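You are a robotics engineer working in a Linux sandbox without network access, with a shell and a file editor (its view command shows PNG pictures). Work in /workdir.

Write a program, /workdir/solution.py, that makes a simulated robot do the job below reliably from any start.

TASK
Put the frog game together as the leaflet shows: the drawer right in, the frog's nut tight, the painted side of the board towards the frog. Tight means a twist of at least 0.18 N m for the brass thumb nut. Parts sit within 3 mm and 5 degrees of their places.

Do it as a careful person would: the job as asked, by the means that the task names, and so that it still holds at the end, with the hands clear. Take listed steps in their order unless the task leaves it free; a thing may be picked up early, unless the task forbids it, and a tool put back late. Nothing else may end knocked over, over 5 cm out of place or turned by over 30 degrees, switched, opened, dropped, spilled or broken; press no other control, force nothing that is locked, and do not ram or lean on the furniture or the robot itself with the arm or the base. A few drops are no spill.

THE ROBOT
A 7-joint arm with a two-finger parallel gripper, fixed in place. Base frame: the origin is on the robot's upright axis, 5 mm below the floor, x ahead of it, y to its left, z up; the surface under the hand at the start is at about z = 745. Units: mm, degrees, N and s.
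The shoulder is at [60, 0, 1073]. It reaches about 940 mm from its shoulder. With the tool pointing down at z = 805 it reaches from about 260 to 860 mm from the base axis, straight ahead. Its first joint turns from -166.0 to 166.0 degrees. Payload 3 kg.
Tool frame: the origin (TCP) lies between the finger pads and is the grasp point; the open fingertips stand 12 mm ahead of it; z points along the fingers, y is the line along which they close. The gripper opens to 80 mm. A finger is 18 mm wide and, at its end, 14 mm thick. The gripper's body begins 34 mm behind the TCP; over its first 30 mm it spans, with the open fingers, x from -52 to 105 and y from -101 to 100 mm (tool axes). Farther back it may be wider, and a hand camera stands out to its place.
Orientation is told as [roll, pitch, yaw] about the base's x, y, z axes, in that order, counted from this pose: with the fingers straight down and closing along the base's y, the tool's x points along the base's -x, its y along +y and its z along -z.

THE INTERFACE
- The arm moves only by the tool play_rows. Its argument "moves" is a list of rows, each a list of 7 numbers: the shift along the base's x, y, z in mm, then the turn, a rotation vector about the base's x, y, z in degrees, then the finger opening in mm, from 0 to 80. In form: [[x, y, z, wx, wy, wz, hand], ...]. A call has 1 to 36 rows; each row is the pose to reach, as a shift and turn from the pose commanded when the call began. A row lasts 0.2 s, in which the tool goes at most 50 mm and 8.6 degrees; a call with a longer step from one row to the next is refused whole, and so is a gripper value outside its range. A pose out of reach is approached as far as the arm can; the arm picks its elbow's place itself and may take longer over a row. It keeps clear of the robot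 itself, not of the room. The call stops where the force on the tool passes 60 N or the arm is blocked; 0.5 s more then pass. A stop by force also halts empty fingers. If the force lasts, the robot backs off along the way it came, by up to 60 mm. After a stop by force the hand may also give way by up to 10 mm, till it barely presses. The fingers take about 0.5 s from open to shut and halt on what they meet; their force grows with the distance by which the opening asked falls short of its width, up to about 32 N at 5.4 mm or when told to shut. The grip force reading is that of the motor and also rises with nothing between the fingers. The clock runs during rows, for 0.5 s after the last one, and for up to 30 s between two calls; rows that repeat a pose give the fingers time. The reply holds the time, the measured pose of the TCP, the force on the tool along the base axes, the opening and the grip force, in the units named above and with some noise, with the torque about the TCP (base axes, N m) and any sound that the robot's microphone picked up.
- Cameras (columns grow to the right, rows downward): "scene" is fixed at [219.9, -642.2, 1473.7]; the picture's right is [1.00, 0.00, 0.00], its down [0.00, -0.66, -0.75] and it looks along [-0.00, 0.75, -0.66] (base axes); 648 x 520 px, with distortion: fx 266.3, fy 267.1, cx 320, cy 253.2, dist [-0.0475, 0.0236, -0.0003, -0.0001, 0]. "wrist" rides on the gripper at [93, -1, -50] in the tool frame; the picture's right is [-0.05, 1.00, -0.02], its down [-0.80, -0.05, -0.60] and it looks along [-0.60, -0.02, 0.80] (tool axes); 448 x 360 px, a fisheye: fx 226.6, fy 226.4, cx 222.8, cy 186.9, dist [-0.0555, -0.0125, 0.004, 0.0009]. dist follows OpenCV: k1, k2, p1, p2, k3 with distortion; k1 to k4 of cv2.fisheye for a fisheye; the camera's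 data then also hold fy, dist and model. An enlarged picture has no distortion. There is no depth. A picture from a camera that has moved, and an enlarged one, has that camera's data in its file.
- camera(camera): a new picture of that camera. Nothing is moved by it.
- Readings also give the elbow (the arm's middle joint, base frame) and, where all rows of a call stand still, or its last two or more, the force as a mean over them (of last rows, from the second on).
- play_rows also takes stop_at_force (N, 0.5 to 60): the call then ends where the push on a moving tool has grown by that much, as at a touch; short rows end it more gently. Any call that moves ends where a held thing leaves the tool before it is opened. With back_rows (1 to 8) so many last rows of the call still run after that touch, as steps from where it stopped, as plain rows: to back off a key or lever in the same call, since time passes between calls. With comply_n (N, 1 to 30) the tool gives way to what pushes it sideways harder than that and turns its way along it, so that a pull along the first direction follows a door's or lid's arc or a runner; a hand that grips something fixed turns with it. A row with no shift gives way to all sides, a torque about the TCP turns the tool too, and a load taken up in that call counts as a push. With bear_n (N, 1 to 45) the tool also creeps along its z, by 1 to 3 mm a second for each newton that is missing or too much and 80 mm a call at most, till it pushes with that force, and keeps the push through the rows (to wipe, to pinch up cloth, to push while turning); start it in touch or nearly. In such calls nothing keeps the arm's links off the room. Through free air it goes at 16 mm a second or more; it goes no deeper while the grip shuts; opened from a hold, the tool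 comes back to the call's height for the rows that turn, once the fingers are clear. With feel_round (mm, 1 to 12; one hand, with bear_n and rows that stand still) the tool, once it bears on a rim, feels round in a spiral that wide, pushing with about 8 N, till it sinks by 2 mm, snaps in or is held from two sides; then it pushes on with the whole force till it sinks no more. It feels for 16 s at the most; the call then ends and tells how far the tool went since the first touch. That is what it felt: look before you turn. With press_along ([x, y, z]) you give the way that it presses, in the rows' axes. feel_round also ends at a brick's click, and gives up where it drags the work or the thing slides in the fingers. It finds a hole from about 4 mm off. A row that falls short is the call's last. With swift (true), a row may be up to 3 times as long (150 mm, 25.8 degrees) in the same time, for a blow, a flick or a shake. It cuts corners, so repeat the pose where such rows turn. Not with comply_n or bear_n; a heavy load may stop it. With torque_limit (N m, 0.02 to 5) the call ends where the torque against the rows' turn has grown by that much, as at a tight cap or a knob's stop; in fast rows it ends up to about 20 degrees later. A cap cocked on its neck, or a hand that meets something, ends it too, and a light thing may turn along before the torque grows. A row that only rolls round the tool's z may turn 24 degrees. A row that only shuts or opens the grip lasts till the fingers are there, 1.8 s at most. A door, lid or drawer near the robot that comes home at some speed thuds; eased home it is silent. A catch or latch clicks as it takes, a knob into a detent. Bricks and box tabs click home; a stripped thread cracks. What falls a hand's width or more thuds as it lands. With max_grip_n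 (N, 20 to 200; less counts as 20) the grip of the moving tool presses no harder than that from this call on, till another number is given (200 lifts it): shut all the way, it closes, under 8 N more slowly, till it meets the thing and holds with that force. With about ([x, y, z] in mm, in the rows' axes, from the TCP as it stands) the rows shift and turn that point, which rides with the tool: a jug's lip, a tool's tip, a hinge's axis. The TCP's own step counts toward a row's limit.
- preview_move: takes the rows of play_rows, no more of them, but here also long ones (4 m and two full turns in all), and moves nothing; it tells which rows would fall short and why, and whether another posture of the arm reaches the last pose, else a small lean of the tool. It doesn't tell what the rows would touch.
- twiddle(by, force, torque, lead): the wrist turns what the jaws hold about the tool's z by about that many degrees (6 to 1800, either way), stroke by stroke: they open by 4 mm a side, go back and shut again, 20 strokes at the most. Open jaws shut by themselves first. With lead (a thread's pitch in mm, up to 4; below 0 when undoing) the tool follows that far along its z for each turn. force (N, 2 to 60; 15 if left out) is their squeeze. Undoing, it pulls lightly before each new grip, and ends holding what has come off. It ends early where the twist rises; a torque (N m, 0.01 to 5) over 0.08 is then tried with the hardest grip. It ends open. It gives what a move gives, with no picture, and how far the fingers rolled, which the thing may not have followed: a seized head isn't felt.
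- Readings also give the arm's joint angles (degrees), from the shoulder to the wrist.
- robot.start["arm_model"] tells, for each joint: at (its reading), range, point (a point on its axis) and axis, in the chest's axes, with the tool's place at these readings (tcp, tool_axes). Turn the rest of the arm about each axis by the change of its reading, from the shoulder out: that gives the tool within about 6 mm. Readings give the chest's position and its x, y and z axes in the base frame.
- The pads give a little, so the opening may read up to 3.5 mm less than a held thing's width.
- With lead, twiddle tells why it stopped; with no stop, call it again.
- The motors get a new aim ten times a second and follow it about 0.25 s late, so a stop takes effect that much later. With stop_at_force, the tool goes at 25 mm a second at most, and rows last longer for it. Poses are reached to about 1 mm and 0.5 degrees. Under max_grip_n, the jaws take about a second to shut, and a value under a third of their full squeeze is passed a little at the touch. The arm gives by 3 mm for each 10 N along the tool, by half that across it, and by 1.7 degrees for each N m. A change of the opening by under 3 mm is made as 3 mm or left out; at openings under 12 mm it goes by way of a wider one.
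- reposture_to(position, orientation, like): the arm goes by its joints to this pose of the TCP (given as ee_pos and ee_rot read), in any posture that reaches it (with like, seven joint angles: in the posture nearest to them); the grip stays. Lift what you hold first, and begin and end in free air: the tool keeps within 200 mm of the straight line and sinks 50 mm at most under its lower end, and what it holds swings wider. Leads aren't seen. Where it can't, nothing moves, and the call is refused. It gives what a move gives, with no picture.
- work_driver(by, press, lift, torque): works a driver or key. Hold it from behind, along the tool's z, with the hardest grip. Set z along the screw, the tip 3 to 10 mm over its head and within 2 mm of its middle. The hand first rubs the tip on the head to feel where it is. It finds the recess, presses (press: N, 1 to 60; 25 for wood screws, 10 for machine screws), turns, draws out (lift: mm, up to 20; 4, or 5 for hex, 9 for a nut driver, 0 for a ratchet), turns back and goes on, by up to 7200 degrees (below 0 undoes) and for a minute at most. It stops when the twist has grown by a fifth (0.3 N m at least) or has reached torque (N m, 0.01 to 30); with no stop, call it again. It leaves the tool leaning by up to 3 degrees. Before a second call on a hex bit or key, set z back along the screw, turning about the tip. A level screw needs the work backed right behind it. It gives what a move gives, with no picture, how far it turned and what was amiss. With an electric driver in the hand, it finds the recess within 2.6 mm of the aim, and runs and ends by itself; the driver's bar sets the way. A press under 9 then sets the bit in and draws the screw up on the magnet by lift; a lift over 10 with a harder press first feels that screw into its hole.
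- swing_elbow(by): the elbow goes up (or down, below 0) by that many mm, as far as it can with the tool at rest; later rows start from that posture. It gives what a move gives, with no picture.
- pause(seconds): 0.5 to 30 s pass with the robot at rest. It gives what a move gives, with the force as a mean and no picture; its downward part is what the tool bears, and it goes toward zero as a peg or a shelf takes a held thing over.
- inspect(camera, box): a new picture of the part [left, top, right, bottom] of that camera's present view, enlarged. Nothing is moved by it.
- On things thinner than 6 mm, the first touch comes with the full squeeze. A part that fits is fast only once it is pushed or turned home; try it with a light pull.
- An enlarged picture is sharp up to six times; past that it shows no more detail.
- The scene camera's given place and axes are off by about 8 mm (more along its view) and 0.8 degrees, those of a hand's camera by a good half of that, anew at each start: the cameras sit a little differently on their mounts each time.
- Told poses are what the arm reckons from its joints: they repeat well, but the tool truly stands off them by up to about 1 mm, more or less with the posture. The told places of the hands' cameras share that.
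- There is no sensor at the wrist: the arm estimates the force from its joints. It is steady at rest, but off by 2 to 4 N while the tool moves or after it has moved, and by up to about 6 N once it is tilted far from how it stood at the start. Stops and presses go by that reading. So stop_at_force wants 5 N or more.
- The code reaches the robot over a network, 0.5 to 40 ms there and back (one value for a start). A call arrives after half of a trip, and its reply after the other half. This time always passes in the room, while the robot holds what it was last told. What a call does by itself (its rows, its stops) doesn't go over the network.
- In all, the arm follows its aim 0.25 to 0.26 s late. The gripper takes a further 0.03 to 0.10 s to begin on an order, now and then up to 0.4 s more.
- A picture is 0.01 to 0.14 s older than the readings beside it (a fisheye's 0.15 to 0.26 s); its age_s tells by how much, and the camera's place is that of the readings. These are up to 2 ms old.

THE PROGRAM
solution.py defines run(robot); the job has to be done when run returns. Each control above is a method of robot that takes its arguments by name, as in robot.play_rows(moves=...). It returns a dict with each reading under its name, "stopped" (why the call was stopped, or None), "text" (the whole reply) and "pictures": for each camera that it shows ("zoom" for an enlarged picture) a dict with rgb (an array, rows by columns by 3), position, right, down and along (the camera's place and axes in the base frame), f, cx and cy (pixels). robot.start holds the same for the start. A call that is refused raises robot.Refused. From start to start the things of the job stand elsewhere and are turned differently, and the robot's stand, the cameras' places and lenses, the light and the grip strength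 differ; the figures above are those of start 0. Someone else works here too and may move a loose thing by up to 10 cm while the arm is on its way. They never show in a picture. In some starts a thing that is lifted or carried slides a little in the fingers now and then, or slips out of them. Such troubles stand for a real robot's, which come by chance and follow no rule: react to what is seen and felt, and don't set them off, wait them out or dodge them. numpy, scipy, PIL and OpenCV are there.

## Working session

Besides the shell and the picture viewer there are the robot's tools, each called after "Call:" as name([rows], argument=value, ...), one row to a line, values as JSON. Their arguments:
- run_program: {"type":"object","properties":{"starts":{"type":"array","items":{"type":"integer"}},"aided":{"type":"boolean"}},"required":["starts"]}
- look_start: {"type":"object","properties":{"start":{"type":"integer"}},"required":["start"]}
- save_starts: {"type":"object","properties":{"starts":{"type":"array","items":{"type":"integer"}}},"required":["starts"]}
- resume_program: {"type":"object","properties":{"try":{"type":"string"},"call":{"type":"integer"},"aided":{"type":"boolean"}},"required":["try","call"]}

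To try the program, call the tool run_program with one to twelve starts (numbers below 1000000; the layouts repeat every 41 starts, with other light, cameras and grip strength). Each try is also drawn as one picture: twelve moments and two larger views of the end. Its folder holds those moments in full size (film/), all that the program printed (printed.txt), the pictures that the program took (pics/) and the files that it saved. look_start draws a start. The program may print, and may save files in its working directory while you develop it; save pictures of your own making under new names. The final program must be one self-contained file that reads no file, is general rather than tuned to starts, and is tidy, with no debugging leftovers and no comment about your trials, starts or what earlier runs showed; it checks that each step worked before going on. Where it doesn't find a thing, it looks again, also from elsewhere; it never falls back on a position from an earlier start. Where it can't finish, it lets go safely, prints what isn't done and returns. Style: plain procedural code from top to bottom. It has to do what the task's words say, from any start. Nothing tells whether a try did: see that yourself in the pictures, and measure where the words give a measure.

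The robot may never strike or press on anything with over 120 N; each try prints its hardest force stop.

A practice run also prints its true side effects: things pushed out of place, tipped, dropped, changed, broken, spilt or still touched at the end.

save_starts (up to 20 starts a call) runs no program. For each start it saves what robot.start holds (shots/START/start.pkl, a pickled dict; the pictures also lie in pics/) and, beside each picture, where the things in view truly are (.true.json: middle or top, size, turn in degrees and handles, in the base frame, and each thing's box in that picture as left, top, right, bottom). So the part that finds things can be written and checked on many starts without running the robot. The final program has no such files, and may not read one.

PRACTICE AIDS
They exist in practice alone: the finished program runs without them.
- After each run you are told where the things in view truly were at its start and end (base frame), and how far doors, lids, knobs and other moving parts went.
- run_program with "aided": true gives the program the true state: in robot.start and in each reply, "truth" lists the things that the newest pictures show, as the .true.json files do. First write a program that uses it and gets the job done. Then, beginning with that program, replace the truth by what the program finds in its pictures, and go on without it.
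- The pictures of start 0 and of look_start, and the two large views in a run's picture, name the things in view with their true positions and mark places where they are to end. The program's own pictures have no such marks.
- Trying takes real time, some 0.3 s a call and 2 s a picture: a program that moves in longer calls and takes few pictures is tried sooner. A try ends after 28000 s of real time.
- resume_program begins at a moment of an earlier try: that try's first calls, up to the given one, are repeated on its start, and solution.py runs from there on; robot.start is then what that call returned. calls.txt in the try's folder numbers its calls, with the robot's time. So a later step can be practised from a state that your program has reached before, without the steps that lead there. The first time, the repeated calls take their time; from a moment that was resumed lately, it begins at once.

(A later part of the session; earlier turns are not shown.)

View /tmp/a.png

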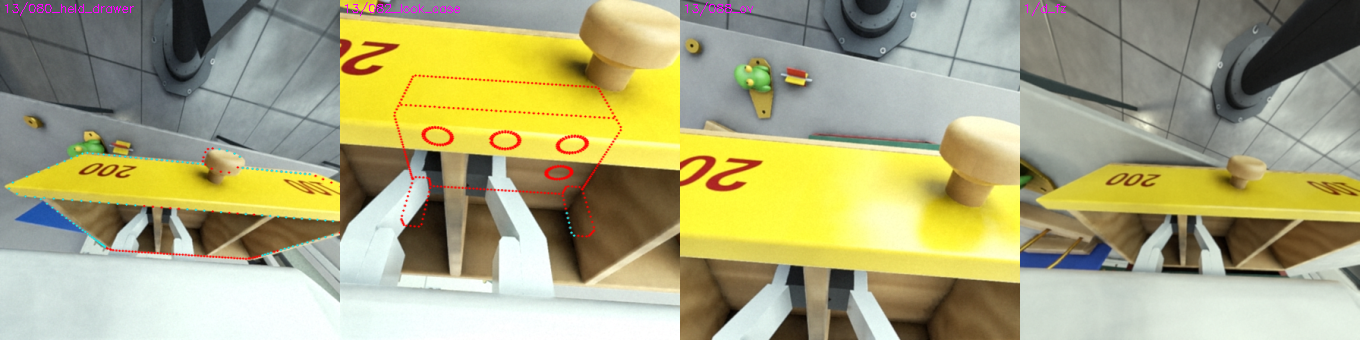

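```bash
cd /workdir && ls -la src dev runs && wc -l src/*.py && cat src/10_geom.py src/15_shapes.py
```

```text
dev:
total 116
drwxr-xr-x 2 agent agent 4096 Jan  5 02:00 .
drwxr-xr-x 8 agent agent 4096 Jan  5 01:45 ..
-rw-r--r-- 1 agent agent 4666 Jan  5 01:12 base.py
-rwxr-xr-x 1 agent agent  595 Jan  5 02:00 build.sh
-rw-r--r-- 1 agent agent 3644 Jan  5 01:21 cal.py
-rw-r--r-- 1 agent agent  408 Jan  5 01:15 cal1.npy
-rw-r--r-- 1 agent agent 2818 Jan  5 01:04 cam.py
-rw-r--r-- 1 agent agent 1997 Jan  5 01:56 dbg.py
-rw-r--r-- 1 agent agent 1173 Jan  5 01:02 e1.py
-rw-r--r-- 1 agent agent  315 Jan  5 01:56 e10.py
-rw-r--r-- 1 agent agent  324 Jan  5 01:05 e2.py
-rw-r--r-- 1 agent agent  496 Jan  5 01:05 e3.py
-rw-r--r-- 1 agent agent 1570 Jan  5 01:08 e4.py
-rw-r--r-- 1 agent agent 1054 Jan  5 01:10 e5.py
-rw-r--r-- 1 agent agent  695 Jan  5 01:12 e6.py
-rw-r--r-- 1 agent agent 1264 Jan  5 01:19 e7.py
-rw-r--r-- 1 agent agent  996 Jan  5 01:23 e8.py
-rw-r--r-- 1 agent agent 1521 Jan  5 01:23 e8a.py
-rw-r--r-- 1 agent agent 1005 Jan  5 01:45 e9.py
-rw-r--r-- 1 agent agent 2412 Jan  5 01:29 e9a.py
-rw-r--r-- 1 agent agent  463 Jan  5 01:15 m1.py
-rw-r--r-- 1 agent agent 1414 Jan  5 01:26 maps.py
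-rw-r--r-- 1 agent agent 1079 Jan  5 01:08 meas.py
-rw-r--r-- 1 agent agent  637 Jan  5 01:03 mont.py
-rw-r--r-- 1 agent agent 1652 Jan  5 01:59 off.py
-rw-r--r-- 1 agent agent 4056 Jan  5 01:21 old_edges.py
-rw-r--r-- 1 agent agent  587 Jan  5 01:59 show.py
-rw-r--r-- 1 agent agent 1447 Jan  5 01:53 sv.py

runs:
total 116
drwxr-xr-x 29 agent agent 4096 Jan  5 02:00 .
drwxr-xr-x  8 agent agent 4096 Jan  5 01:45 ..
drwxr-xr-x  3 agent agent 4096 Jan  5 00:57 002_start1
drwxr-xr-x  4 agent agent 4096 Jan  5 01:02 005_start1
drwxr-xr-x  4 agent agent 4096 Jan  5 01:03 006_start1
drwxr-xr-x  4 agent agent 4096 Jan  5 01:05 007_start1
drwxr-xr-x  4 agent agent 4096 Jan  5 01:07 008_start16
drwxr-xr-x  4 agent agent 4096 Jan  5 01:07 008_start28
drwxr-xr-x  4 agent agent 4096 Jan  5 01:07 008_start3
drwxr-xr-x  4 agent agent 4096 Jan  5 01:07 008_start30
drwxr-xr-x  4 agent agent 4096 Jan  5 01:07 008_start6
drwxr-xr-x  4 agent agent 4096 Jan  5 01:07 008_start9
drwxr-xr-x  4 agent agent 4096 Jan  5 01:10 009_start1
drwxr-xr-x  4 agent agent 4096 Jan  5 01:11 010_start1
drwxr-xr-x  4 agent agent 4096 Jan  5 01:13 011_start1
drwxr-xr-x  4 agent agent 4096 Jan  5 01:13 011_start10
drwxr-xr-x  4 agent agent 4096 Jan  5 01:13 011_start19
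drwxr-xr-x  4 agent agent 4096 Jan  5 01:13 011_start32
drwxr-xr-x  4 agent agent 4096 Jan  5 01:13 011_start34
drwxr-xr-x  4 agent agent 4096 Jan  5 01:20 012_start1
drwxr-xr-x  4 agent agent 4096 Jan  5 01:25 013_start1
drwxr-xr-x  4 agent agent 4096 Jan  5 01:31 014_start1
drwxr-xr-x  4 agent agent 4096 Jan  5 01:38 015_start1
drwxr-xr-x  4 agent agent 4096 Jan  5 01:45 016_start1
drwxr-xr-x  4 agent agent 4096 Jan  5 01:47 017_start1
drwxr-xr-x  4 agent agent 4096 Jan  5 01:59 018_start13
drwxr-xr-x  4 agent agent 4096 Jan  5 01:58 018_start9
drwxr-xr-x  4 agent agent 4096 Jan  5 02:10 019_start0
drwxr-xr-x  4 agent agent 4096 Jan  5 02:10 019_start13

src:
total 88
drwxr-xr-x 2 agent agent  4096 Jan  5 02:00 .
drwxr-xr-x 8 agent agent  4096 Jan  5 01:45 ..
-rw-r--r-- 1 agent agent  1836 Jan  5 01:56 10_geom.py
-rw-r--r-- 1 agent agent  4585 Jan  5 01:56 15_shapes.py
-rw-r--r-- 1 agent agent  4963 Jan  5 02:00 20_motion.py
-rw-r--r-- 1 agent agent  3286 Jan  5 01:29 25_clear.py
-rw-r--r-- 1 agent agent 14455 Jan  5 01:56 30_pictures.py
-rw-r--r-- 1 agent agent 13132 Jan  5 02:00 40_survey.py
-rw-r--r-- 1 agent agent  7983 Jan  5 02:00 50_handling.py
-rw-r--r-- 1 agent agent  6273 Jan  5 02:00 60_room.py
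-rw-r--r-- 1 agent agent  7473 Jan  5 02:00 70_job.py
   78 src/10_geom.py
   90 src/15_shapes.py
  123 src/20_motion.py
   68 src/25_clear.py
  273 src/30_pictures.py
  254 src/40_survey.py
  169 src/50_handling.py
  122 src/60_room.py
  177 src/70_job.py
 1354 total
"""Put the frog game together: drawer, frog, thumb nut, paddle wheel, hoops, back board.

Poses are 4 x 4 matrices in the base frame (mm). The parts' shapes are given for a
case 250 mm wide; W["k"] is the measured scale of the game at hand.
"""
from functools import lru_cache
from itertools import combinations, product

import cv2
import numpy as np
from scipy import ndimage
from scipy.spatial import ConvexHull, KDTree
from scipy.spatial.transform import Rotation

W = {}  # what is known of the robot and the table, filled in as the job goes on
X, Y, Z = np.eye(3)


# ---------------------------------------------------------------- geometry

def shift(x=0.0, y=0.0, z=0.0):
    pose = np.eye(4)
    pose[:3, 3] = x, y, z
    return pose


def turn(x=0.0, y=0.0, z=0.0):
    """The pose of a rotation vector, in degrees."""
    pose = np.eye(4)
    pose[:3, :3] = cv2.Rodrigues(np.radians([x, y, z], dtype=float))[0]
    return pose


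def upright(x, y, z, yaw):
    return shift(x, y, z) @ turn(z=yaw)


def nudged(pose, six):
    """The pose after a shift and a turn in its own axes."""
    return pose @ shift(*six[:3]) @ turn(*six[3:6])


def inverse(pose):
    return np.linalg.inv(pose)


def place(pose, points):
    return np.asarray(points, float) @ pose[:3, :3].T + pose[:3, 3]


def rotvec(pose):
    return Rotation.from_matrix(pose[:3, :3]).as_rotvec(degrees=True)


def heading(v):
    return np.degrees(np.arctan2(v[1], v[0]))


def yaw_of(pose):
    return heading(pose[:3, 0])


def tilt_of(pose):
    return np.degrees(np.arccos(np.clip(pose[2, 2], -1, 1)))


def wrap(angle, low=-180.0):
    return (angle - low) % 360 + low


def unit(v):
    return v / (np.linalg.norm(v, axis=-1, keepdims=True) + 1e-12)


def corners(xs, ys, zs):
    return np.array([[x, y, z] for x in xs for y in ys for z in zs], float)


# ---------------------------------------------------------------- shapes

# A shape is a list of convex solids, each a colour, its corners and their hull.

def solid(colour, points):
    points = np.array(points, float)
    return colour, points, ConvexHull(points)


def block(colour, xs, ys, zs):
    return solid(colour, corners(xs, ys, zs))


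def ring(centre, r, axis=Z, n=24):
    u = unit(np.cross(axis, X if abs(axis[0]) < 0.9 else Y))
    a = np.linspace(0, 2 * np.pi, n, endpoint=False)[:, None]
    return np.array(centre) + r * (np.cos(a) * u + np.sin(a) * np.cross(axis, u))


def rod(colour, a, b, r, n=12):
    axis = unit(np.subtract(b, a, dtype=float))
    return solid(colour, [*ring(a, r, axis, n), *ring(b, r, axis, n)])


def egg(colour, centre, radii, lean=0.0):
    ball = np.vstack([ring(Z * np.sin(a), np.cos(a), n=12) for a in np.linspace(-1.4, 1.4, 7)])
    return solid(colour, place(shift(*centre) @ turn(x=lean), 1.015 * ball * radii))


DECK = 69.0  # the case's frame is the middle of its deck, this high over the table
HOLES = np.array([[-80, -45, 0], [-80, 20, 0], [0, -45, 0], [80, -45, 0]], float)
SIDES = (-1, 1)
WIRE = [(24, 0, 0), *[(24 * np.cos(a), 0, 37.8 + 24 * np.sin(a)) for a in np.linspace(0, np.pi, 11)],
        (-24, 0, 0)]
SHAPES = {
    "case": [block("red", (-125, 125), (-80, 80), (-66, -14)),
             block("deck", (-125, 125), (-80, 80), (-14, 0)),
             *[rod("white", h, h + 0.05 * Z, 17.95, 32) for h in HOLES],
             *[rod("hole", h, h + 0.1 * Z, 15.85, 32) for h in HOLES],
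             *[block("wood", (100 * s, 122 * s), (55.5, 79.5), (0, 50)) for s in SIDES],
             *[block("any", (19 * s, 23.5 * s), (-53.8, -36.2), (0, 35)) for s in SIDES]],
    "drawer": [block("wood", (-112, 112), (-54.5, 75.5), (0, 4)),
               *[block("wood", (x - 3, x + 3), (-54.5, 75.5), (0, 41)) for x in (-109, -37.5, 37.5, 109)],
               block("wood", (-109, 109), (75.5, 81.5), (0, 41)),
               block("yellow", (-112, 112), (-62.5, -54.5), (2, 44.5)),
               rod("wood", (0, -81.5, 22), (0, -74, 22), 10)],
    "frog": [solid("brass", [(x, y * s, z) for x, y in ((-40.5, 12), (-24, 24), (24, 24), (74.5, 12))
                             for s in SIDES for z in (0, 4)]),
             *[rod("hole", (x, 0, 3.95), (x, 0, 4.05), 3.5, 16) for x in (-33, 62)],
             egg("green", (0, 5, 19), (18, 19, 16)),
             egg("green", (0, -17, 30), (19, 18, 7), 10),
             egg("green", (0, -9, 45), (19.5, 19, 7), -44),
             *[egg("green", (17 * s, 7, 15), (6.7, 16, 10)) for s in SIDES],
             *[egg("green", (14 * s, -16, 19), (4.5, 4.5, 15)) for s in SIDES],
             *[egg("any", (11 * s, -3, 53), (5.5, 5.5, 5.5)) for s in SIDES]],
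    "nut": [rod("brass", (0, 0, 4), (0, 0, 14), 12.05, 32), rod("any", (0, 0, 0), (0, 0, 4), 8),
            *[rod("hole", (0, 0, z - 0.05), (0, 0, z + 0.05), 3.3, 16) for z in (0, 14)]],
    "wheel": [*[solid(colour, place(turn(x=a), corners((-18, 18), (2.5, 17), (-1.3, 1.3))))
                for colour, a in (("yellow", 45), ("red", 135), ("yellow", 225), ("red", 315))],
              rod("any", (-31, 0, 0), (31, 0, 0), 3)],
    "hoop": [rod("brass", a, b, 3.05) for a, b in zip(WIRE, WIRE[1:])],
    "board": [block("blue", (-108, 108), (-4, 4), (0, 120))],
    "groove": [block("wood", (-70, 70), (5 * s, 30 * s), (0, 26)) for s in SIDES],
    "drilled": [block("wood", (-85, 85), (-18, 18), (0, 18))],
    "leaflet": [solid("white", [(200 * s, y, z) for s in SIDES for y, z in ((0, 0), (178, 256), (190, 0))]),
                block("any", (-900, 900), (200, 260), (0, 700))],  # with the wall behind it
}
SHAPES["knob"] = SHAPES["drawer"][-1:]


def shape_of(name):
    return SHAPES[name.split()[-1]]


def points_of(name, pose):
    return place(pose, np.vstack([points for _, points, _ in shape_of(name)]) * W["k"])


@lru_cache
def hand_shape(gap):
    """The hand in its own frame: z runs up the fingers, the camera is at -x. It sees the first five solids."""
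    shape = [block("any", (-22, 22), (-101, 101), (34, 100))]
    for s in SIDES:
        y = s * (gap / 2 + np.array([0, 14.5, 8, 12, 26.5]))
        shape.append(block("any", (-9.3, 9.3), y[:2], (-12.2, 6)))
        shape.append(solid("any", [*corners((-9.3, 9.3), y[1:3], [6]), *corners((-10.5, 10.5), y[3:], (23, 36))]))
    return shape + [block("any", (-32, 32), (-101, 101), (55, 100)), block("any", (22, 52), (-16, 16), (45, 100)),
                    block("any", (-118, -76), (-16, 16), (42, 110)), rod("any", 100 * Z, 280 * Z, 62)]
```

```bash
cd /workdir && cat src/20_motion.py src/25_clear.py
```

```text
# ---------------------------------------------------------------- moving the arm

SHOULDER = np.array([60.0, 0.0, 1073.0])


def call(control, **arguments):
    """Use a control of the robot and keep its readings."""
    reply = getattr(W["robot"], control)(**arguments)
    if "ee_pos" in reply:
        W["hand"] = shift(*reply["ee_pos"])
        W["hand"][:3, :3] = Rotation.from_euler("xyz", reply["ee_rot"], degrees=True).as_matrix()
        W["gap"], W["joints"] = reply["finger_gap"], reply["joint angles"]
        W["force"], W["torque"] = np.array(reply["wrist_force"]), np.array(reply["wrist_torque"])
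    return reply


def bearing(point):
    return heading(point[:2] - SHOULDER[:2])


def radius(point):
    return np.linalg.norm(point[:2] - SHOULDER[:2])


def polar(angle, distance, z):
    return np.array([*(SHOULDER + distance * turn(z=angle)[:3, 0])[:2], z])


def wrist_for(pose):
    """For a pose of the hand: how far the wrist is from the shoulder, and how far the last joint twists."""
    flange, up = place(pose, [0, 0, 207]), pose[:3, 2]
    forearm = SHOULDER - flange
    for _ in range(4):
        inward = unit(forearm - up * (forearm @ up))
        line = SHOULDER - flange - 88 * inward
        stretch, line = np.linalg.norm(line), unit(line)
        bend = np.arccos(min((stretch ** 2 + 393 ** 2 - 327 ** 2) / (2 * stretch * 393), 1)) + 0.21
        forearm = np.cos(bend) * line + np.sin(bend) * unit(Z - line * line[2])
    return stretch, wrap(-heading(-inward @ pose[:3, :3]), -135)


def strain(pose):
    """0 for a pose that the arm takes with ease, 1 at its limits, more beyond them."""
    stretch, twist = wrist_for(pose)
    return max(0, (stretch - 685) / 30, (290 - stretch) / 60, (abs(twist - 45) - 125) / 30)


def twist_and_lean(pose):
    """The hand's turn about the upright, counted from its bearing, and the rest of its rotation."""
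    q = Rotation.from_matrix(pose[:3, :3]).as_quat()
    yaw = 2 * np.degrees(np.arctan2(q[2], q[3]))
    away = bearing(pose[:3, 3])
    return wrap(yaw - away, wrist_for(pose)[1] - 180), rotvec(turn(z=-away) @ pose @ turn(z=away - yaw))


def between(a, b, step, step_turn):
    """Evenly spaced poses on the straight way from a to b."""
    way, spin = b[:3, 3] - a[:3, 3], rotvec(b @ inverse(a))
    n = int(max(np.linalg.norm(way) / step, np.linalg.norm(spin) / step_turn)) + 1
    return [shift(*(a[:3, 3] + way * t)) @ turn(*(spin * t)) @ shift(*-a[:3, 3]) @ a
            for t in np.arange(1, n + 1) / n]


def play(rows, **options):
    moves = [[*map(float, row), float(np.clip(W["opening"], 0, 80))] for row in rows]
    return call("play_rows", moves=moves, **options)["stopped"]


def move(*poses, step=40.0, step_turn=7.5, **options):
    """Go through the poses in straight lines. Returns why the arm stopped early, or None."""
    path = [W["hand"]]
    for pose in poses:
        path += between(path[-1], pose, step, step_turn)
    for first in range(1, len(path), 36):
        start = path[first - 1]
        rows = [[*(p[:3, 3] - start[:3, 3]), *rotvec(p @ inverse(start))] for p in path[first:first + 36]]
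        stopped = play(rows, **options)
        if stopped:
            return stopped
    return None


def feel(*poses, force=10.0, step=5.0):
    """Go slowly, and stop at a touch."""
    return move(*poses, step=step, step_turn=3, stop_at_force=force)


def off_by(a, b):
    return np.linalg.norm(a[:3, 3] - b[:3, 3]), np.linalg.norm(rotvec(a @ inverse(b)))


def settle(pose):
    """Go to a pose close by, and take out what the joints' friction leaves of the way."""
    move(pose, step=5, step_turn=3)
    for _ in range(3):
        distance, angle = off_by(W["hand"], pose)
        if distance < 0.45 and angle < 0.35:
            break
        play([0.7 * np.r_[pose[:3, 3] - W["hand"][:3, 3], rotvec(pose @ inverse(W["hand"]))]])


def fingers(opening, **options):
    W["opening"] = opening
    play([np.zeros(6)] * 2, **options)


def arc(a, b, height, pull=0.0):
    """A way from a up to the height, round the robot (pull mm nearer to it) and down to b."""
    (twist_a, lean_a), (twist_b, lean_b) = twist_and_lean(a), twist_and_lean(b)
    twist_a = wrap(twist_a, -W["joints"][6] - 180)
    start = np.r_[bearing(a[:3, 3]), radius(a[:3, 3]), max(a[2, 3], height), twist_a, lean_a]
    end = np.r_[bearing(b[:3, 3]), radius(b[:3, 3]), max(b[2, 3], height), twist_b, lean_b]
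    change = np.abs(end - start)
    spin = abs(end[0] + end[3] - start[0] - start[3]) + np.linalg.norm(change[4:])
    n = int(max((change[0] * 13 + change[1] + change[2] + 3 * pull) / 38, spin / 7)) + 1
    path = []
    for t in np.linspace(0, 1, n + 1):
        away, distance, z, twist, *lean = start + t * (end - start)
        pose = upright(*polar(away, distance - pull * np.sin(np.pi * t), z), away) @ turn(*lean) @ turn(z=twist)
        path.append(shift(*(-max(0, wrist_for(pose)[0] - 715) * turn(z=away)[:3, 0])) @ pose)
    return path + [b]


# ---------------------------------------------------------------- keeping clear

ROOMY = 20.0  # gaps are measured up to this width


@lru_cache
def body(what):
    """For a thing's name, or the hand's finger gap: its shape, points along its edges and its bounds."""
    shape = shape_of(what) if isinstance(what, str) else hand_shape(what)
    skin = np.vstack([np.linspace(a, b, int(np.linalg.norm(b - a) / 6) + 2) for _, points, hull in shape
                      for face in hull.simplices for a, b in combinations(points[face], 2)])
    skin = skin[np.unique(skin.round(), axis=0, return_index=True)[1]]
    return shape, skin, (skin.max(0) + skin.min(0)) / 2, np.ptp(skin, axis=0) / 2 + ROOMY


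def gap_between(a, pose_a, b, pose_b):
    """The gap between two bodies; below zero where they overlap."""
    pair = [(*body(what), pose @ np.diag([W["k"] if isinstance(what, str) else 1] * 3 + [1]))
            for what, pose in ((a, pose_a), (b, pose_b))]
    (*_, middle_a, half_a, pose_a), (*_, middle_b, half_b, pose_b) = pair
    gap = ROOMY
    if np.linalg.norm(place(pose_a, middle_a) - place(pose_b, middle_b)) < np.linalg.norm([half_a, half_b], axis=1).sum():
        for (shape, _, middle, half, pose), (_, skin, _, _, other) in (pair, pair[::-1]):
            points = place(inverse(pose) @ other, skin)
            points = points[(np.abs(points - middle) < half).all(1)]
            for _, _, hull in shape if len(points) else []:
                gap = min(gap, (points @ hull.equations[:, :3].T + hull.equations[:, 3]).max(1).min())
    return gap


def gaps_round(what, pose):
    """The gaps between a body and each of the other things."""
    return np.array([ROOMY, *(gap_between(what, pose, name, at) for name, at in W["at"].items() if name != what)])


def lowest(pose):
    """The height of the lowest point of the hand at a pose, with what it holds."""
    points = [place(pose, body(80)[1])] + [points_of(name, pose @ held) for name, held in W["held"].items()]
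    return np.vstack(points)[:, 2].min()


def trouble(pose, gap):
    """How awkward a pose of the hand is: near the arm's limits or near things. Infinite if it won't do."""
    effort = strain(pose)
    if effort > 1 or place(pose, body(round(gap))[1])[:, 2].min() < W["table"] + 0.5:
        return np.inf
    gaps = gaps_round(round(gap), pose)
    return 6 * effort ** 2 + np.sum(12 / gaps - 12 / ROOMY) if gaps.min() > 0.8 else np.inf


def aloft(pose):
    """The pose, raised till the hand and its load pass over all but the leaflet."""
    top = max([W["table"] + 128 * W["k"], *(points_of(name, at)[:, 2].max() for name, at in W["at"].items()
                                            if name != "leaflet")])
    return shift(z=max(0, top + 25 - lowest(pose))) @ pose


def travel(goal):
    """Go up, over the things and down to a pose. Returns why the arm stopped early, or None."""
    height = max(aloft(shift(z=-500) @ pose)[2, 3] for pose in (W["hand"], goal))
    load = [(80, np.eye(4)), *W["held"].items()]
    for more, pull in product((0, 60, 120, 180), (0, 70, 140)):
        path = arc(W["hand"], goal, height + more, pull)
        if all(gaps_round(what, pose @ held).min() > 15 for pose in path[:-1] for what, held in load):
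            break
    return move(*path)
```

```bash
cd /workdir && cat src/30_pictures.py
```

```text
# ---------------------------------------------------------------- pictures

def project(pic, points, eye=None):
    eye = pic["eye"] if eye is None else eye
    d = (np.asarray(points, float) - eye[:3, 3]) @ eye[:3, :3]
    if pic.get("model") == "fisheye":
        r = np.hypot(d[..., 0], d[..., 1]) + 1e-9
        t = np.minimum(np.arctan2(r, d[..., 2]), 1.5)
        gain = t * np.polyval([*pic["dist"][3::-1], 1], t * t) / r
    else:
        gain = 1 / np.maximum(d[..., 2], 1.0)
    return np.stack([pic["cx"] + pic["f"] * d[..., 0] * gain,
                     pic["cy"] + pic.get("fy", pic["f"]) * d[..., 1] * gain], -1)


def sample(image, pixels):
    rows = np.clip(pixels, -9, 9999).astype(np.float32).reshape(-1, *pixels.shape[-2:])
    return cv2.remap(image, rows, None, cv2.INTER_LINEAR).reshape(pixels.shape[:-1] + image.shape[2:])


def seen_at(pic, colour, points):
    """How much the points look like the colour, and whether they are in clear view."""
    pixels = project(pic, points)
    return sample(pic["like"][colour], pixels), sample(pic["clear"], pixels) > 0.99


def fill(image, pixels, value):
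    outline = cv2.convexHull((np.clip(pixels, -3e4, 3e4) * 16).astype(np.int32))
    cv2.fillConvexPoly(image, outline, value, shift=4)


def spread(points):
    """The points and more between them, since the lens bends straight edges."""
    return np.linspace(points[:, None], points[None], 7).reshape(-1, 3)


def ramp(value, none, full):
    return np.clip((value - none) / (full - none), 0, 1)


def likenesses(image):
    """For each colour of the game, how much each pixel looks like it."""
    hue, rich, bright = cv2.split(cv2.cvtColor(cv2.GaussianBlur(image, (0, 0), 0.6) / 255, cv2.COLOR_RGB2HSV))

    def near(centre, width, least):
        return (ramp(np.abs(wrap(hue - centre)), width + 5, width - 3) * ramp(rich, least - 0.06, least + 0.06)
                * ramp(bright, 0.06, 0.14))

    warm = near(47, 26, 0.19)
    golden = ramp((hue - 37) / 12 + (rich - 0.53) / 0.2, -0.3, 0.6)
    return {"deck": near(162, 24, 0.2), "green": near(103, 24, 0.27), "blue": near(222, 18, 0.4),
            "red": near(6, 17, 0.36), "wood": warm * (1 - 0.5 * golden),
            "brass": warm * (0.7 + 0.3 * golden), "yellow": warm * (0.5 + 0.5 * golden),
            "white": ramp(rich, 0.32, 0.18) * ramp(bright, 0.25, 0.45), "hole": ramp(bright, 0.36, 0.16),
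            "gaudy": ramp(rich, 0.15, 0.27) * ramp(bright, 0.06, 0.14), "light": np.log(bright + 0.03),
            "any": 0 * hue}


def developed(pic):
    """Add the camera's pose, a colour-balanced image and the part that the hand leaves clear."""
    pic = dict(pic, hand=W["hand"], told=shift(*pic["position"]))
    pic["told"][:3, :3] = Rotation.from_matrix(np.array([pic["right"], pic["down"], pic["along"]]).T).as_matrix()
    pic["eye"] = nudged(pic["told"], W["mount"])
    image = pic["rgb"].astype(np.float32)
    cast = "wide cast" if pic.get("model") == "fisheye" else "zoom cast"
    if cast not in W:
        top, low = image.max(2), image.min(2)
        grey = image[(low > 0.65 * top) & (top > 50) & (top < 245)]
        W[cast] = np.median(grey / grey.mean(1, keepdims=True), 0)
    pic["image"] = image / W[cast]
    pic["like"] = likenesses(pic["image"])
    clear = np.ones(image.shape[:2], np.float32)
    for _, points, _ in hand_shape(round(W["gap"]))[:5]:
        fill(clear, project(pic, place(W["hand"], spread(points))), 0)
    if pic.get("model") == "fisheye":
        rows, columns = np.indices(clear.shape)
        clear[np.hypot(columns - pic["cx"], rows - pic["cy"]) > 0.94 * pic["f"]] = 0
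    pic["clear"] = cv2.erode(clear, np.ones((5, 5)))
    return pic


def wide():
    call("pause", seconds=0.5)
    W["wide"] = developed(call("camera", camera="wrist")["pictures"]["wrist"])
    return W["wide"]


def eye_in_hand():
    return nudged(inverse(W["wide"]["hand"]) @ W["wide"]["told"], W["mount"])


def enlarged(points):
    """An enlarged wrist picture that takes in the points, as far as they are in view."""
    size = np.array(W["wide"]["rgb"].shape[1::-1], float)
    pixels = project(W["wide"], points, W["hand"] @ eye_in_hand())
    low = np.clip(pixels.min(0), [30, 5], size - [70, 45])
    high = np.clip(pixels.max(0), low + 40, size - [30, 5])
    call("pause", seconds=0.5)
    return developed(call("inspect", camera="wrist", box=[*map(float, (*low, *high))])["pictures"]["zoom"])


def viewpoint(target, distance, yaw, slant):
    """The hand's pose from which the camera looks at the target, slant degrees off straight down."""
    eye = eye_in_hand()
    hand = turn(z=yaw) @ turn(y=np.degrees(np.arctan2(eye[0, 2], -eye[2, 2])) - slant)
    return shift(*(target - place(hand @ eye, [0, 0, distance]))) @ hand


def level_grid(centre, count, cell):
    """A level grid of points, count cells each way from the centre: columns along x, rows along y."""
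    steps = np.arange(-count, count + 1) * cell
    return centre + np.stack([*np.meshgrid(steps, steps), np.zeros((len(steps),) * 2)], -1)


def without_others(pic, name):
    """The picture with the other known things blanked out."""
    others = np.ones_like(pic["clear"])
    for other, pose in W["at"].items():
        for colour, points, _ in shape_of(other):
            if other != name and (other, colour) != ("leaflet", "any"):
                fill(others, project(pic, place(pose, spread(points) * W["k"])), 0)
    return dict(pic, clear=pic["clear"] * cv2.erode(others, np.ones((3, 3))))


# ---------------------------------------------------------------- fitting shapes to pictures

def first_hits(shape, eye, points):
    """The colour that each ray from the eye through a point meets first, and at what share of the way."""
    nearest, colours = np.full(len(points), np.inf), np.full(len(points), "any", object)
    for colour, _, hull in shape:
        rate = (points - eye) @ hull.equations[:, :3].T
        share = -(hull.equations @ [*eye, 1]) / np.where(rate == 0, 1e-12, rate)
        enter = np.where(rate < 0, share, 0).max(1)
        hit = (enter < np.where(rate >= 0, share, np.inf).min(1)) & (enter < nearest)
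        nearest[hit], colours[hit] = enter[hit], colour
    return colours, nearest


def outline_of(pic, name, pose):
    """Samples of the thing's visible outlines in its own frame: points, outward directions
    and the colours inside and outside."""
    shape, eye = shape_of(name), place(inverse(pose), pic["eye"][:3, 3]) / W["k"]
    spacing = np.ptp(points_of(name, np.eye(4)), axis=0).max() / 60 + 1
    points, outward, own = [], [], []
    for colour, vertices, hull in shape:
        facing = hull.equations @ [*eye, 1] > 0
        for face, corner in np.argwhere(facing[:, None] & ~facing[hull.neighbors] & (colour != "any")):
            a, b = vertices[np.delete(hull.simplices[face], corner)]
            n = int(np.linalg.norm(b - a) / spacing + {"hole": 1.0, "green": 0.0}.get(colour, 0.6))
            if n:
                out = unit(np.cross(b - a, a - eye))
                points += list(a + (np.arange(n)[:, None] + 0.5) / n * (b - a))
                outward += [out * np.sign(out @ (a - vertices.mean(0)))] * n
                own += [colour] * n
    points, outward, own = np.array(points), np.array(outward), np.array(own, object)
    inside, inside_at = first_hits(shape, eye, points - 0.3 * outward)
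    outside, outside_at = first_hits(shape, eye, points + 0.9 * outward)
    seen = (inside == own) & (inside_at > 0.95) & (outside != own) & (outside_at > 0.97)
    return points[seen] * W["k"], outward[seen], own[seen], outside[seen]


def find_edges(pic, outline, pose, reach):
    """Seek the outline's edges within reach (mm). Returns the points whose edge was found,
    the edges' pixels and normals, and how many points were in view."""
    points, outward, own, outside = outline
    if reach < 2:  # the frog's body is known only roughly
        points, outward, own, outside = (column[own != "green"] for column in outline)
    at = project(pic, place(pose, points))
    across = np.cross(outward, unit(points - place(inverse(pose), pic["eye"][:3, 3])))
    along = unit(project(pic, place(pose, points + 0.1 * across)) - at)
    normal = np.stack([-along[:, 1], along[:, 0]], 1)
    rate = 10 * np.sum(normal * (project(pic, place(pose, points + 0.1 * outward)) - at), 1)
    normal *= np.sign(rate)[:, None]
    span = np.clip(reach * np.median(np.abs(rate)), 1.5, 60) + 3
    steps = np.arange(-span, span, 0.5)
    pixels = at[:, None] + steps[:, None] * normal[:, None]
    likeness = np.zeros(pixels.shape[:2])
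    for colour in {*own, *outside}:
        likeness += sample(pic["like"][colour], pixels) * (1.0 * (own == colour) - (outside == colour))[:, None]
    drop = (ndimage.maximum_filter1d(likeness, 7, axis=1, origin=3)
            - ndimage.minimum_filter1d(likeness, 7, axis=1, origin=-3))
    slope = ndimage.gaussian_filter1d(sample(pic["image"], pixels), 1.6, axis=1, order=1, mode="nearest")
    slope = 2 * np.linalg.norm(slope - 0.5 * slope.mean(2, keepdims=True), axis=2)
    clear = ndimage.minimum_filter1d(sample(pic["clear"], pixels) > 0.99, 7, axis=1)
    crest = (slope == ndimage.maximum_filter1d(slope, 3, axis=1)) & clear & (np.abs(steps) < span - 2.9)
    score = crest * np.sqrt(slope) * ramp(drop, 0.15, 0.7) * (1 - 0.5 * (steps / span) ** 2)
    best, rows = np.clip(np.argmax(score, 1), 1, len(steps) - 2), np.arange(len(at))
    before, peak, after = (slope[rows, best + i] for i in (-1, 0, 1))
    offset = steps[best] + 0.25 * np.clip((after - before) / (2 * peak - before - after + 1e-9), -1, 1)
    found = score[rows, best] > 0.4
    return points[found], (at + offset[:, None] * normal)[found], normal[found], clear[:, len(steps) // 2].sum()


def edge_misses(pic, edges, pose, eye=None, scale=1.0):
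    """How many pixels each found edge lies off the outline."""
    points, pixels, normal, _ = edges
    return np.sum((project(pic, place(pose, points * scale), eye) - pixels) * normal, 1)


def solve(misses, values, slack, noise):
    """Robust least squares for values that should stay within about slack of zero."""
    for _ in range(6):
        miss = misses(values)
        rates = np.stack([(misses(values + 0.01 * e) - miss) / 0.01 for e in np.eye(len(values))], 1)
        weight = 0.3 / (noise ** 2 + miss ** 2)
        normal = rates.T @ (rates * weight[:, None]) + np.diag(1 / np.square(slack))
        values = values - np.linalg.solve(normal, rates.T @ (weight * miss) + values / np.square(slack))
    return values


def fit(pics, name, pose, slack, reaches, pivot=None):
    """Fit a thing's outline to pictures. slack: how far it may lie off along and about the pivot's axes,
    else the base's. Returns the pose and the share of the outline that the pictures bear out."""
    def varied(six):
        return nudged(pivot, six) @ inverse(pivot) @ pose

    def misses(six):
        return np.concatenate([edge_misses(p, e, varied(six)) for p, e in zip(pics, edges)])

    values, pivot = np.zeros(6), shift(*pose[:3, 3]) if pivot is None else pivot
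    sharpness = pics[0]["f"] / max(place(inverse(pics[0]["eye"]), pose[:3, 3])[2], 60)
    for reach in reaches:
        edges = [find_edges(p, outline_of(p, name, varied(values)), varied(values), reach) for p in pics]
        values = solve(misses, values, slack, max(0.6, 0.3 * reach * sharpness))
    borne_out = np.sum(np.abs(misses(values)) < max(1.2, 0.6 * sharpness))
    return varied(values), borne_out / max(sum(e[3] for e in edges), 25)


def match(pics, name, rest, centre, window, yaws):
    """Slide and turn a thing's coloured silhouette over pictures, round a centre. rest is its pose
    at x = y = yaw = 0. Returns the best score, 1 at most, and its pose."""
    points = points_of(name, rest)
    middle = (points.min(0) + points.max(0)) / 2
    rest, size = shift(*-middle[:2]) @ rest, np.linalg.norm(np.ptp(points, axis=0))
    cell = size / 110 + 0.5
    n, m = int(0.72 * size / cell) + 8, int(window / cell) + 1
    centre = np.array([centre[0], centre[1], middle[2]])
    shape = [(colour, vertices) for colour, vertices, _ in shape_of(name)
             if colour != "hole" or np.ptp(vertices[:, 0]) > 10]
    colours = sorted({colour for colour, _ in shape} - {"any"})
    scores = np.zeros((len(yaws), 2 * m + 1, 2 * m + 1))
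    for pic in pics:
        pixels = project(pic, level_grid(centre, n + m, cell))
        clear = sample(pic["clear"], pixels)
        like = [sample(pic["like"][colour], pixels) for colour in colours]
        around = np.max([v for v, colour in zip(like, colours) if colour not in ("white", "hole")], 0) * clear
        eye = pic["eye"][:3, 3] - centre
        blur = 2 * np.linalg.norm(eye) / pic["f"] / cell
        for i, yaw in enumerate(yaws):
            pose = turn(z=yaw) @ shift(z=-middle[2]) @ rest
            solids = [(colour, place(pose, vertices * W["k"])) for colour, vertices in shape]
            drawn = np.zeros((2 * n + 1, 2 * n + 1), np.uint8)
            for colour, v in sorted(solids, key=lambda s: s[1][:, 2].max()):
                flat = eye[:2] + (v[:, :2] - eye[:2]) * eye[2] / np.maximum(eye[2] - v[:, 2:], 1)
                fill(drawn, flat / cell + n, 99 if colour == "any" else colours.index(colour) + 1)
            masks = [np.float32(drawn == j + 1) for j in range(len(colours))]
            weights = np.array([mask.sum() + 1e-6 for mask in masks]) ** 0.5
            for mask, v, weight in zip(masks, like, weights):
                scores[i] += cv2.matchTemplate((2 * v - 1) * clear, mask, cv2.TM_CCORR) / weight / weights.sum()
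            band = np.float32(np.abs(cv2.distanceTransform(np.uint8(drawn == 0), cv2.DIST_L2, 3) - blur - 3) <= 2)
            scores[i] -= cv2.matchTemplate(around, band, cv2.TM_CCORR) / (band.sum() + 1)
    i, row, column = np.unravel_index(np.argmax(scores), scores.shape)
    x, y = centre[0] + (column - m) * cell, centre[1] + (row - m) * cell
    return scores.max() / len(pics), upright(x, y, 0, yaws[i]) @ rest, (x, y), yaws[i]


def search(pics, name, rests, centre, window):
    """The best match of a thing near a centre, in any of its ways to rest and turned any way."""
    rough = [(*match(pics, name, rest, centre, window, np.arange(0, 360, 10)), rest) for rest in rests]
    _, _, centre, yaw, rest = max(rough, key=lambda found: found[0])
    return match(pics, name, rest, centre, 12, yaw + np.arange(-8, 9, 2))[:2]
```

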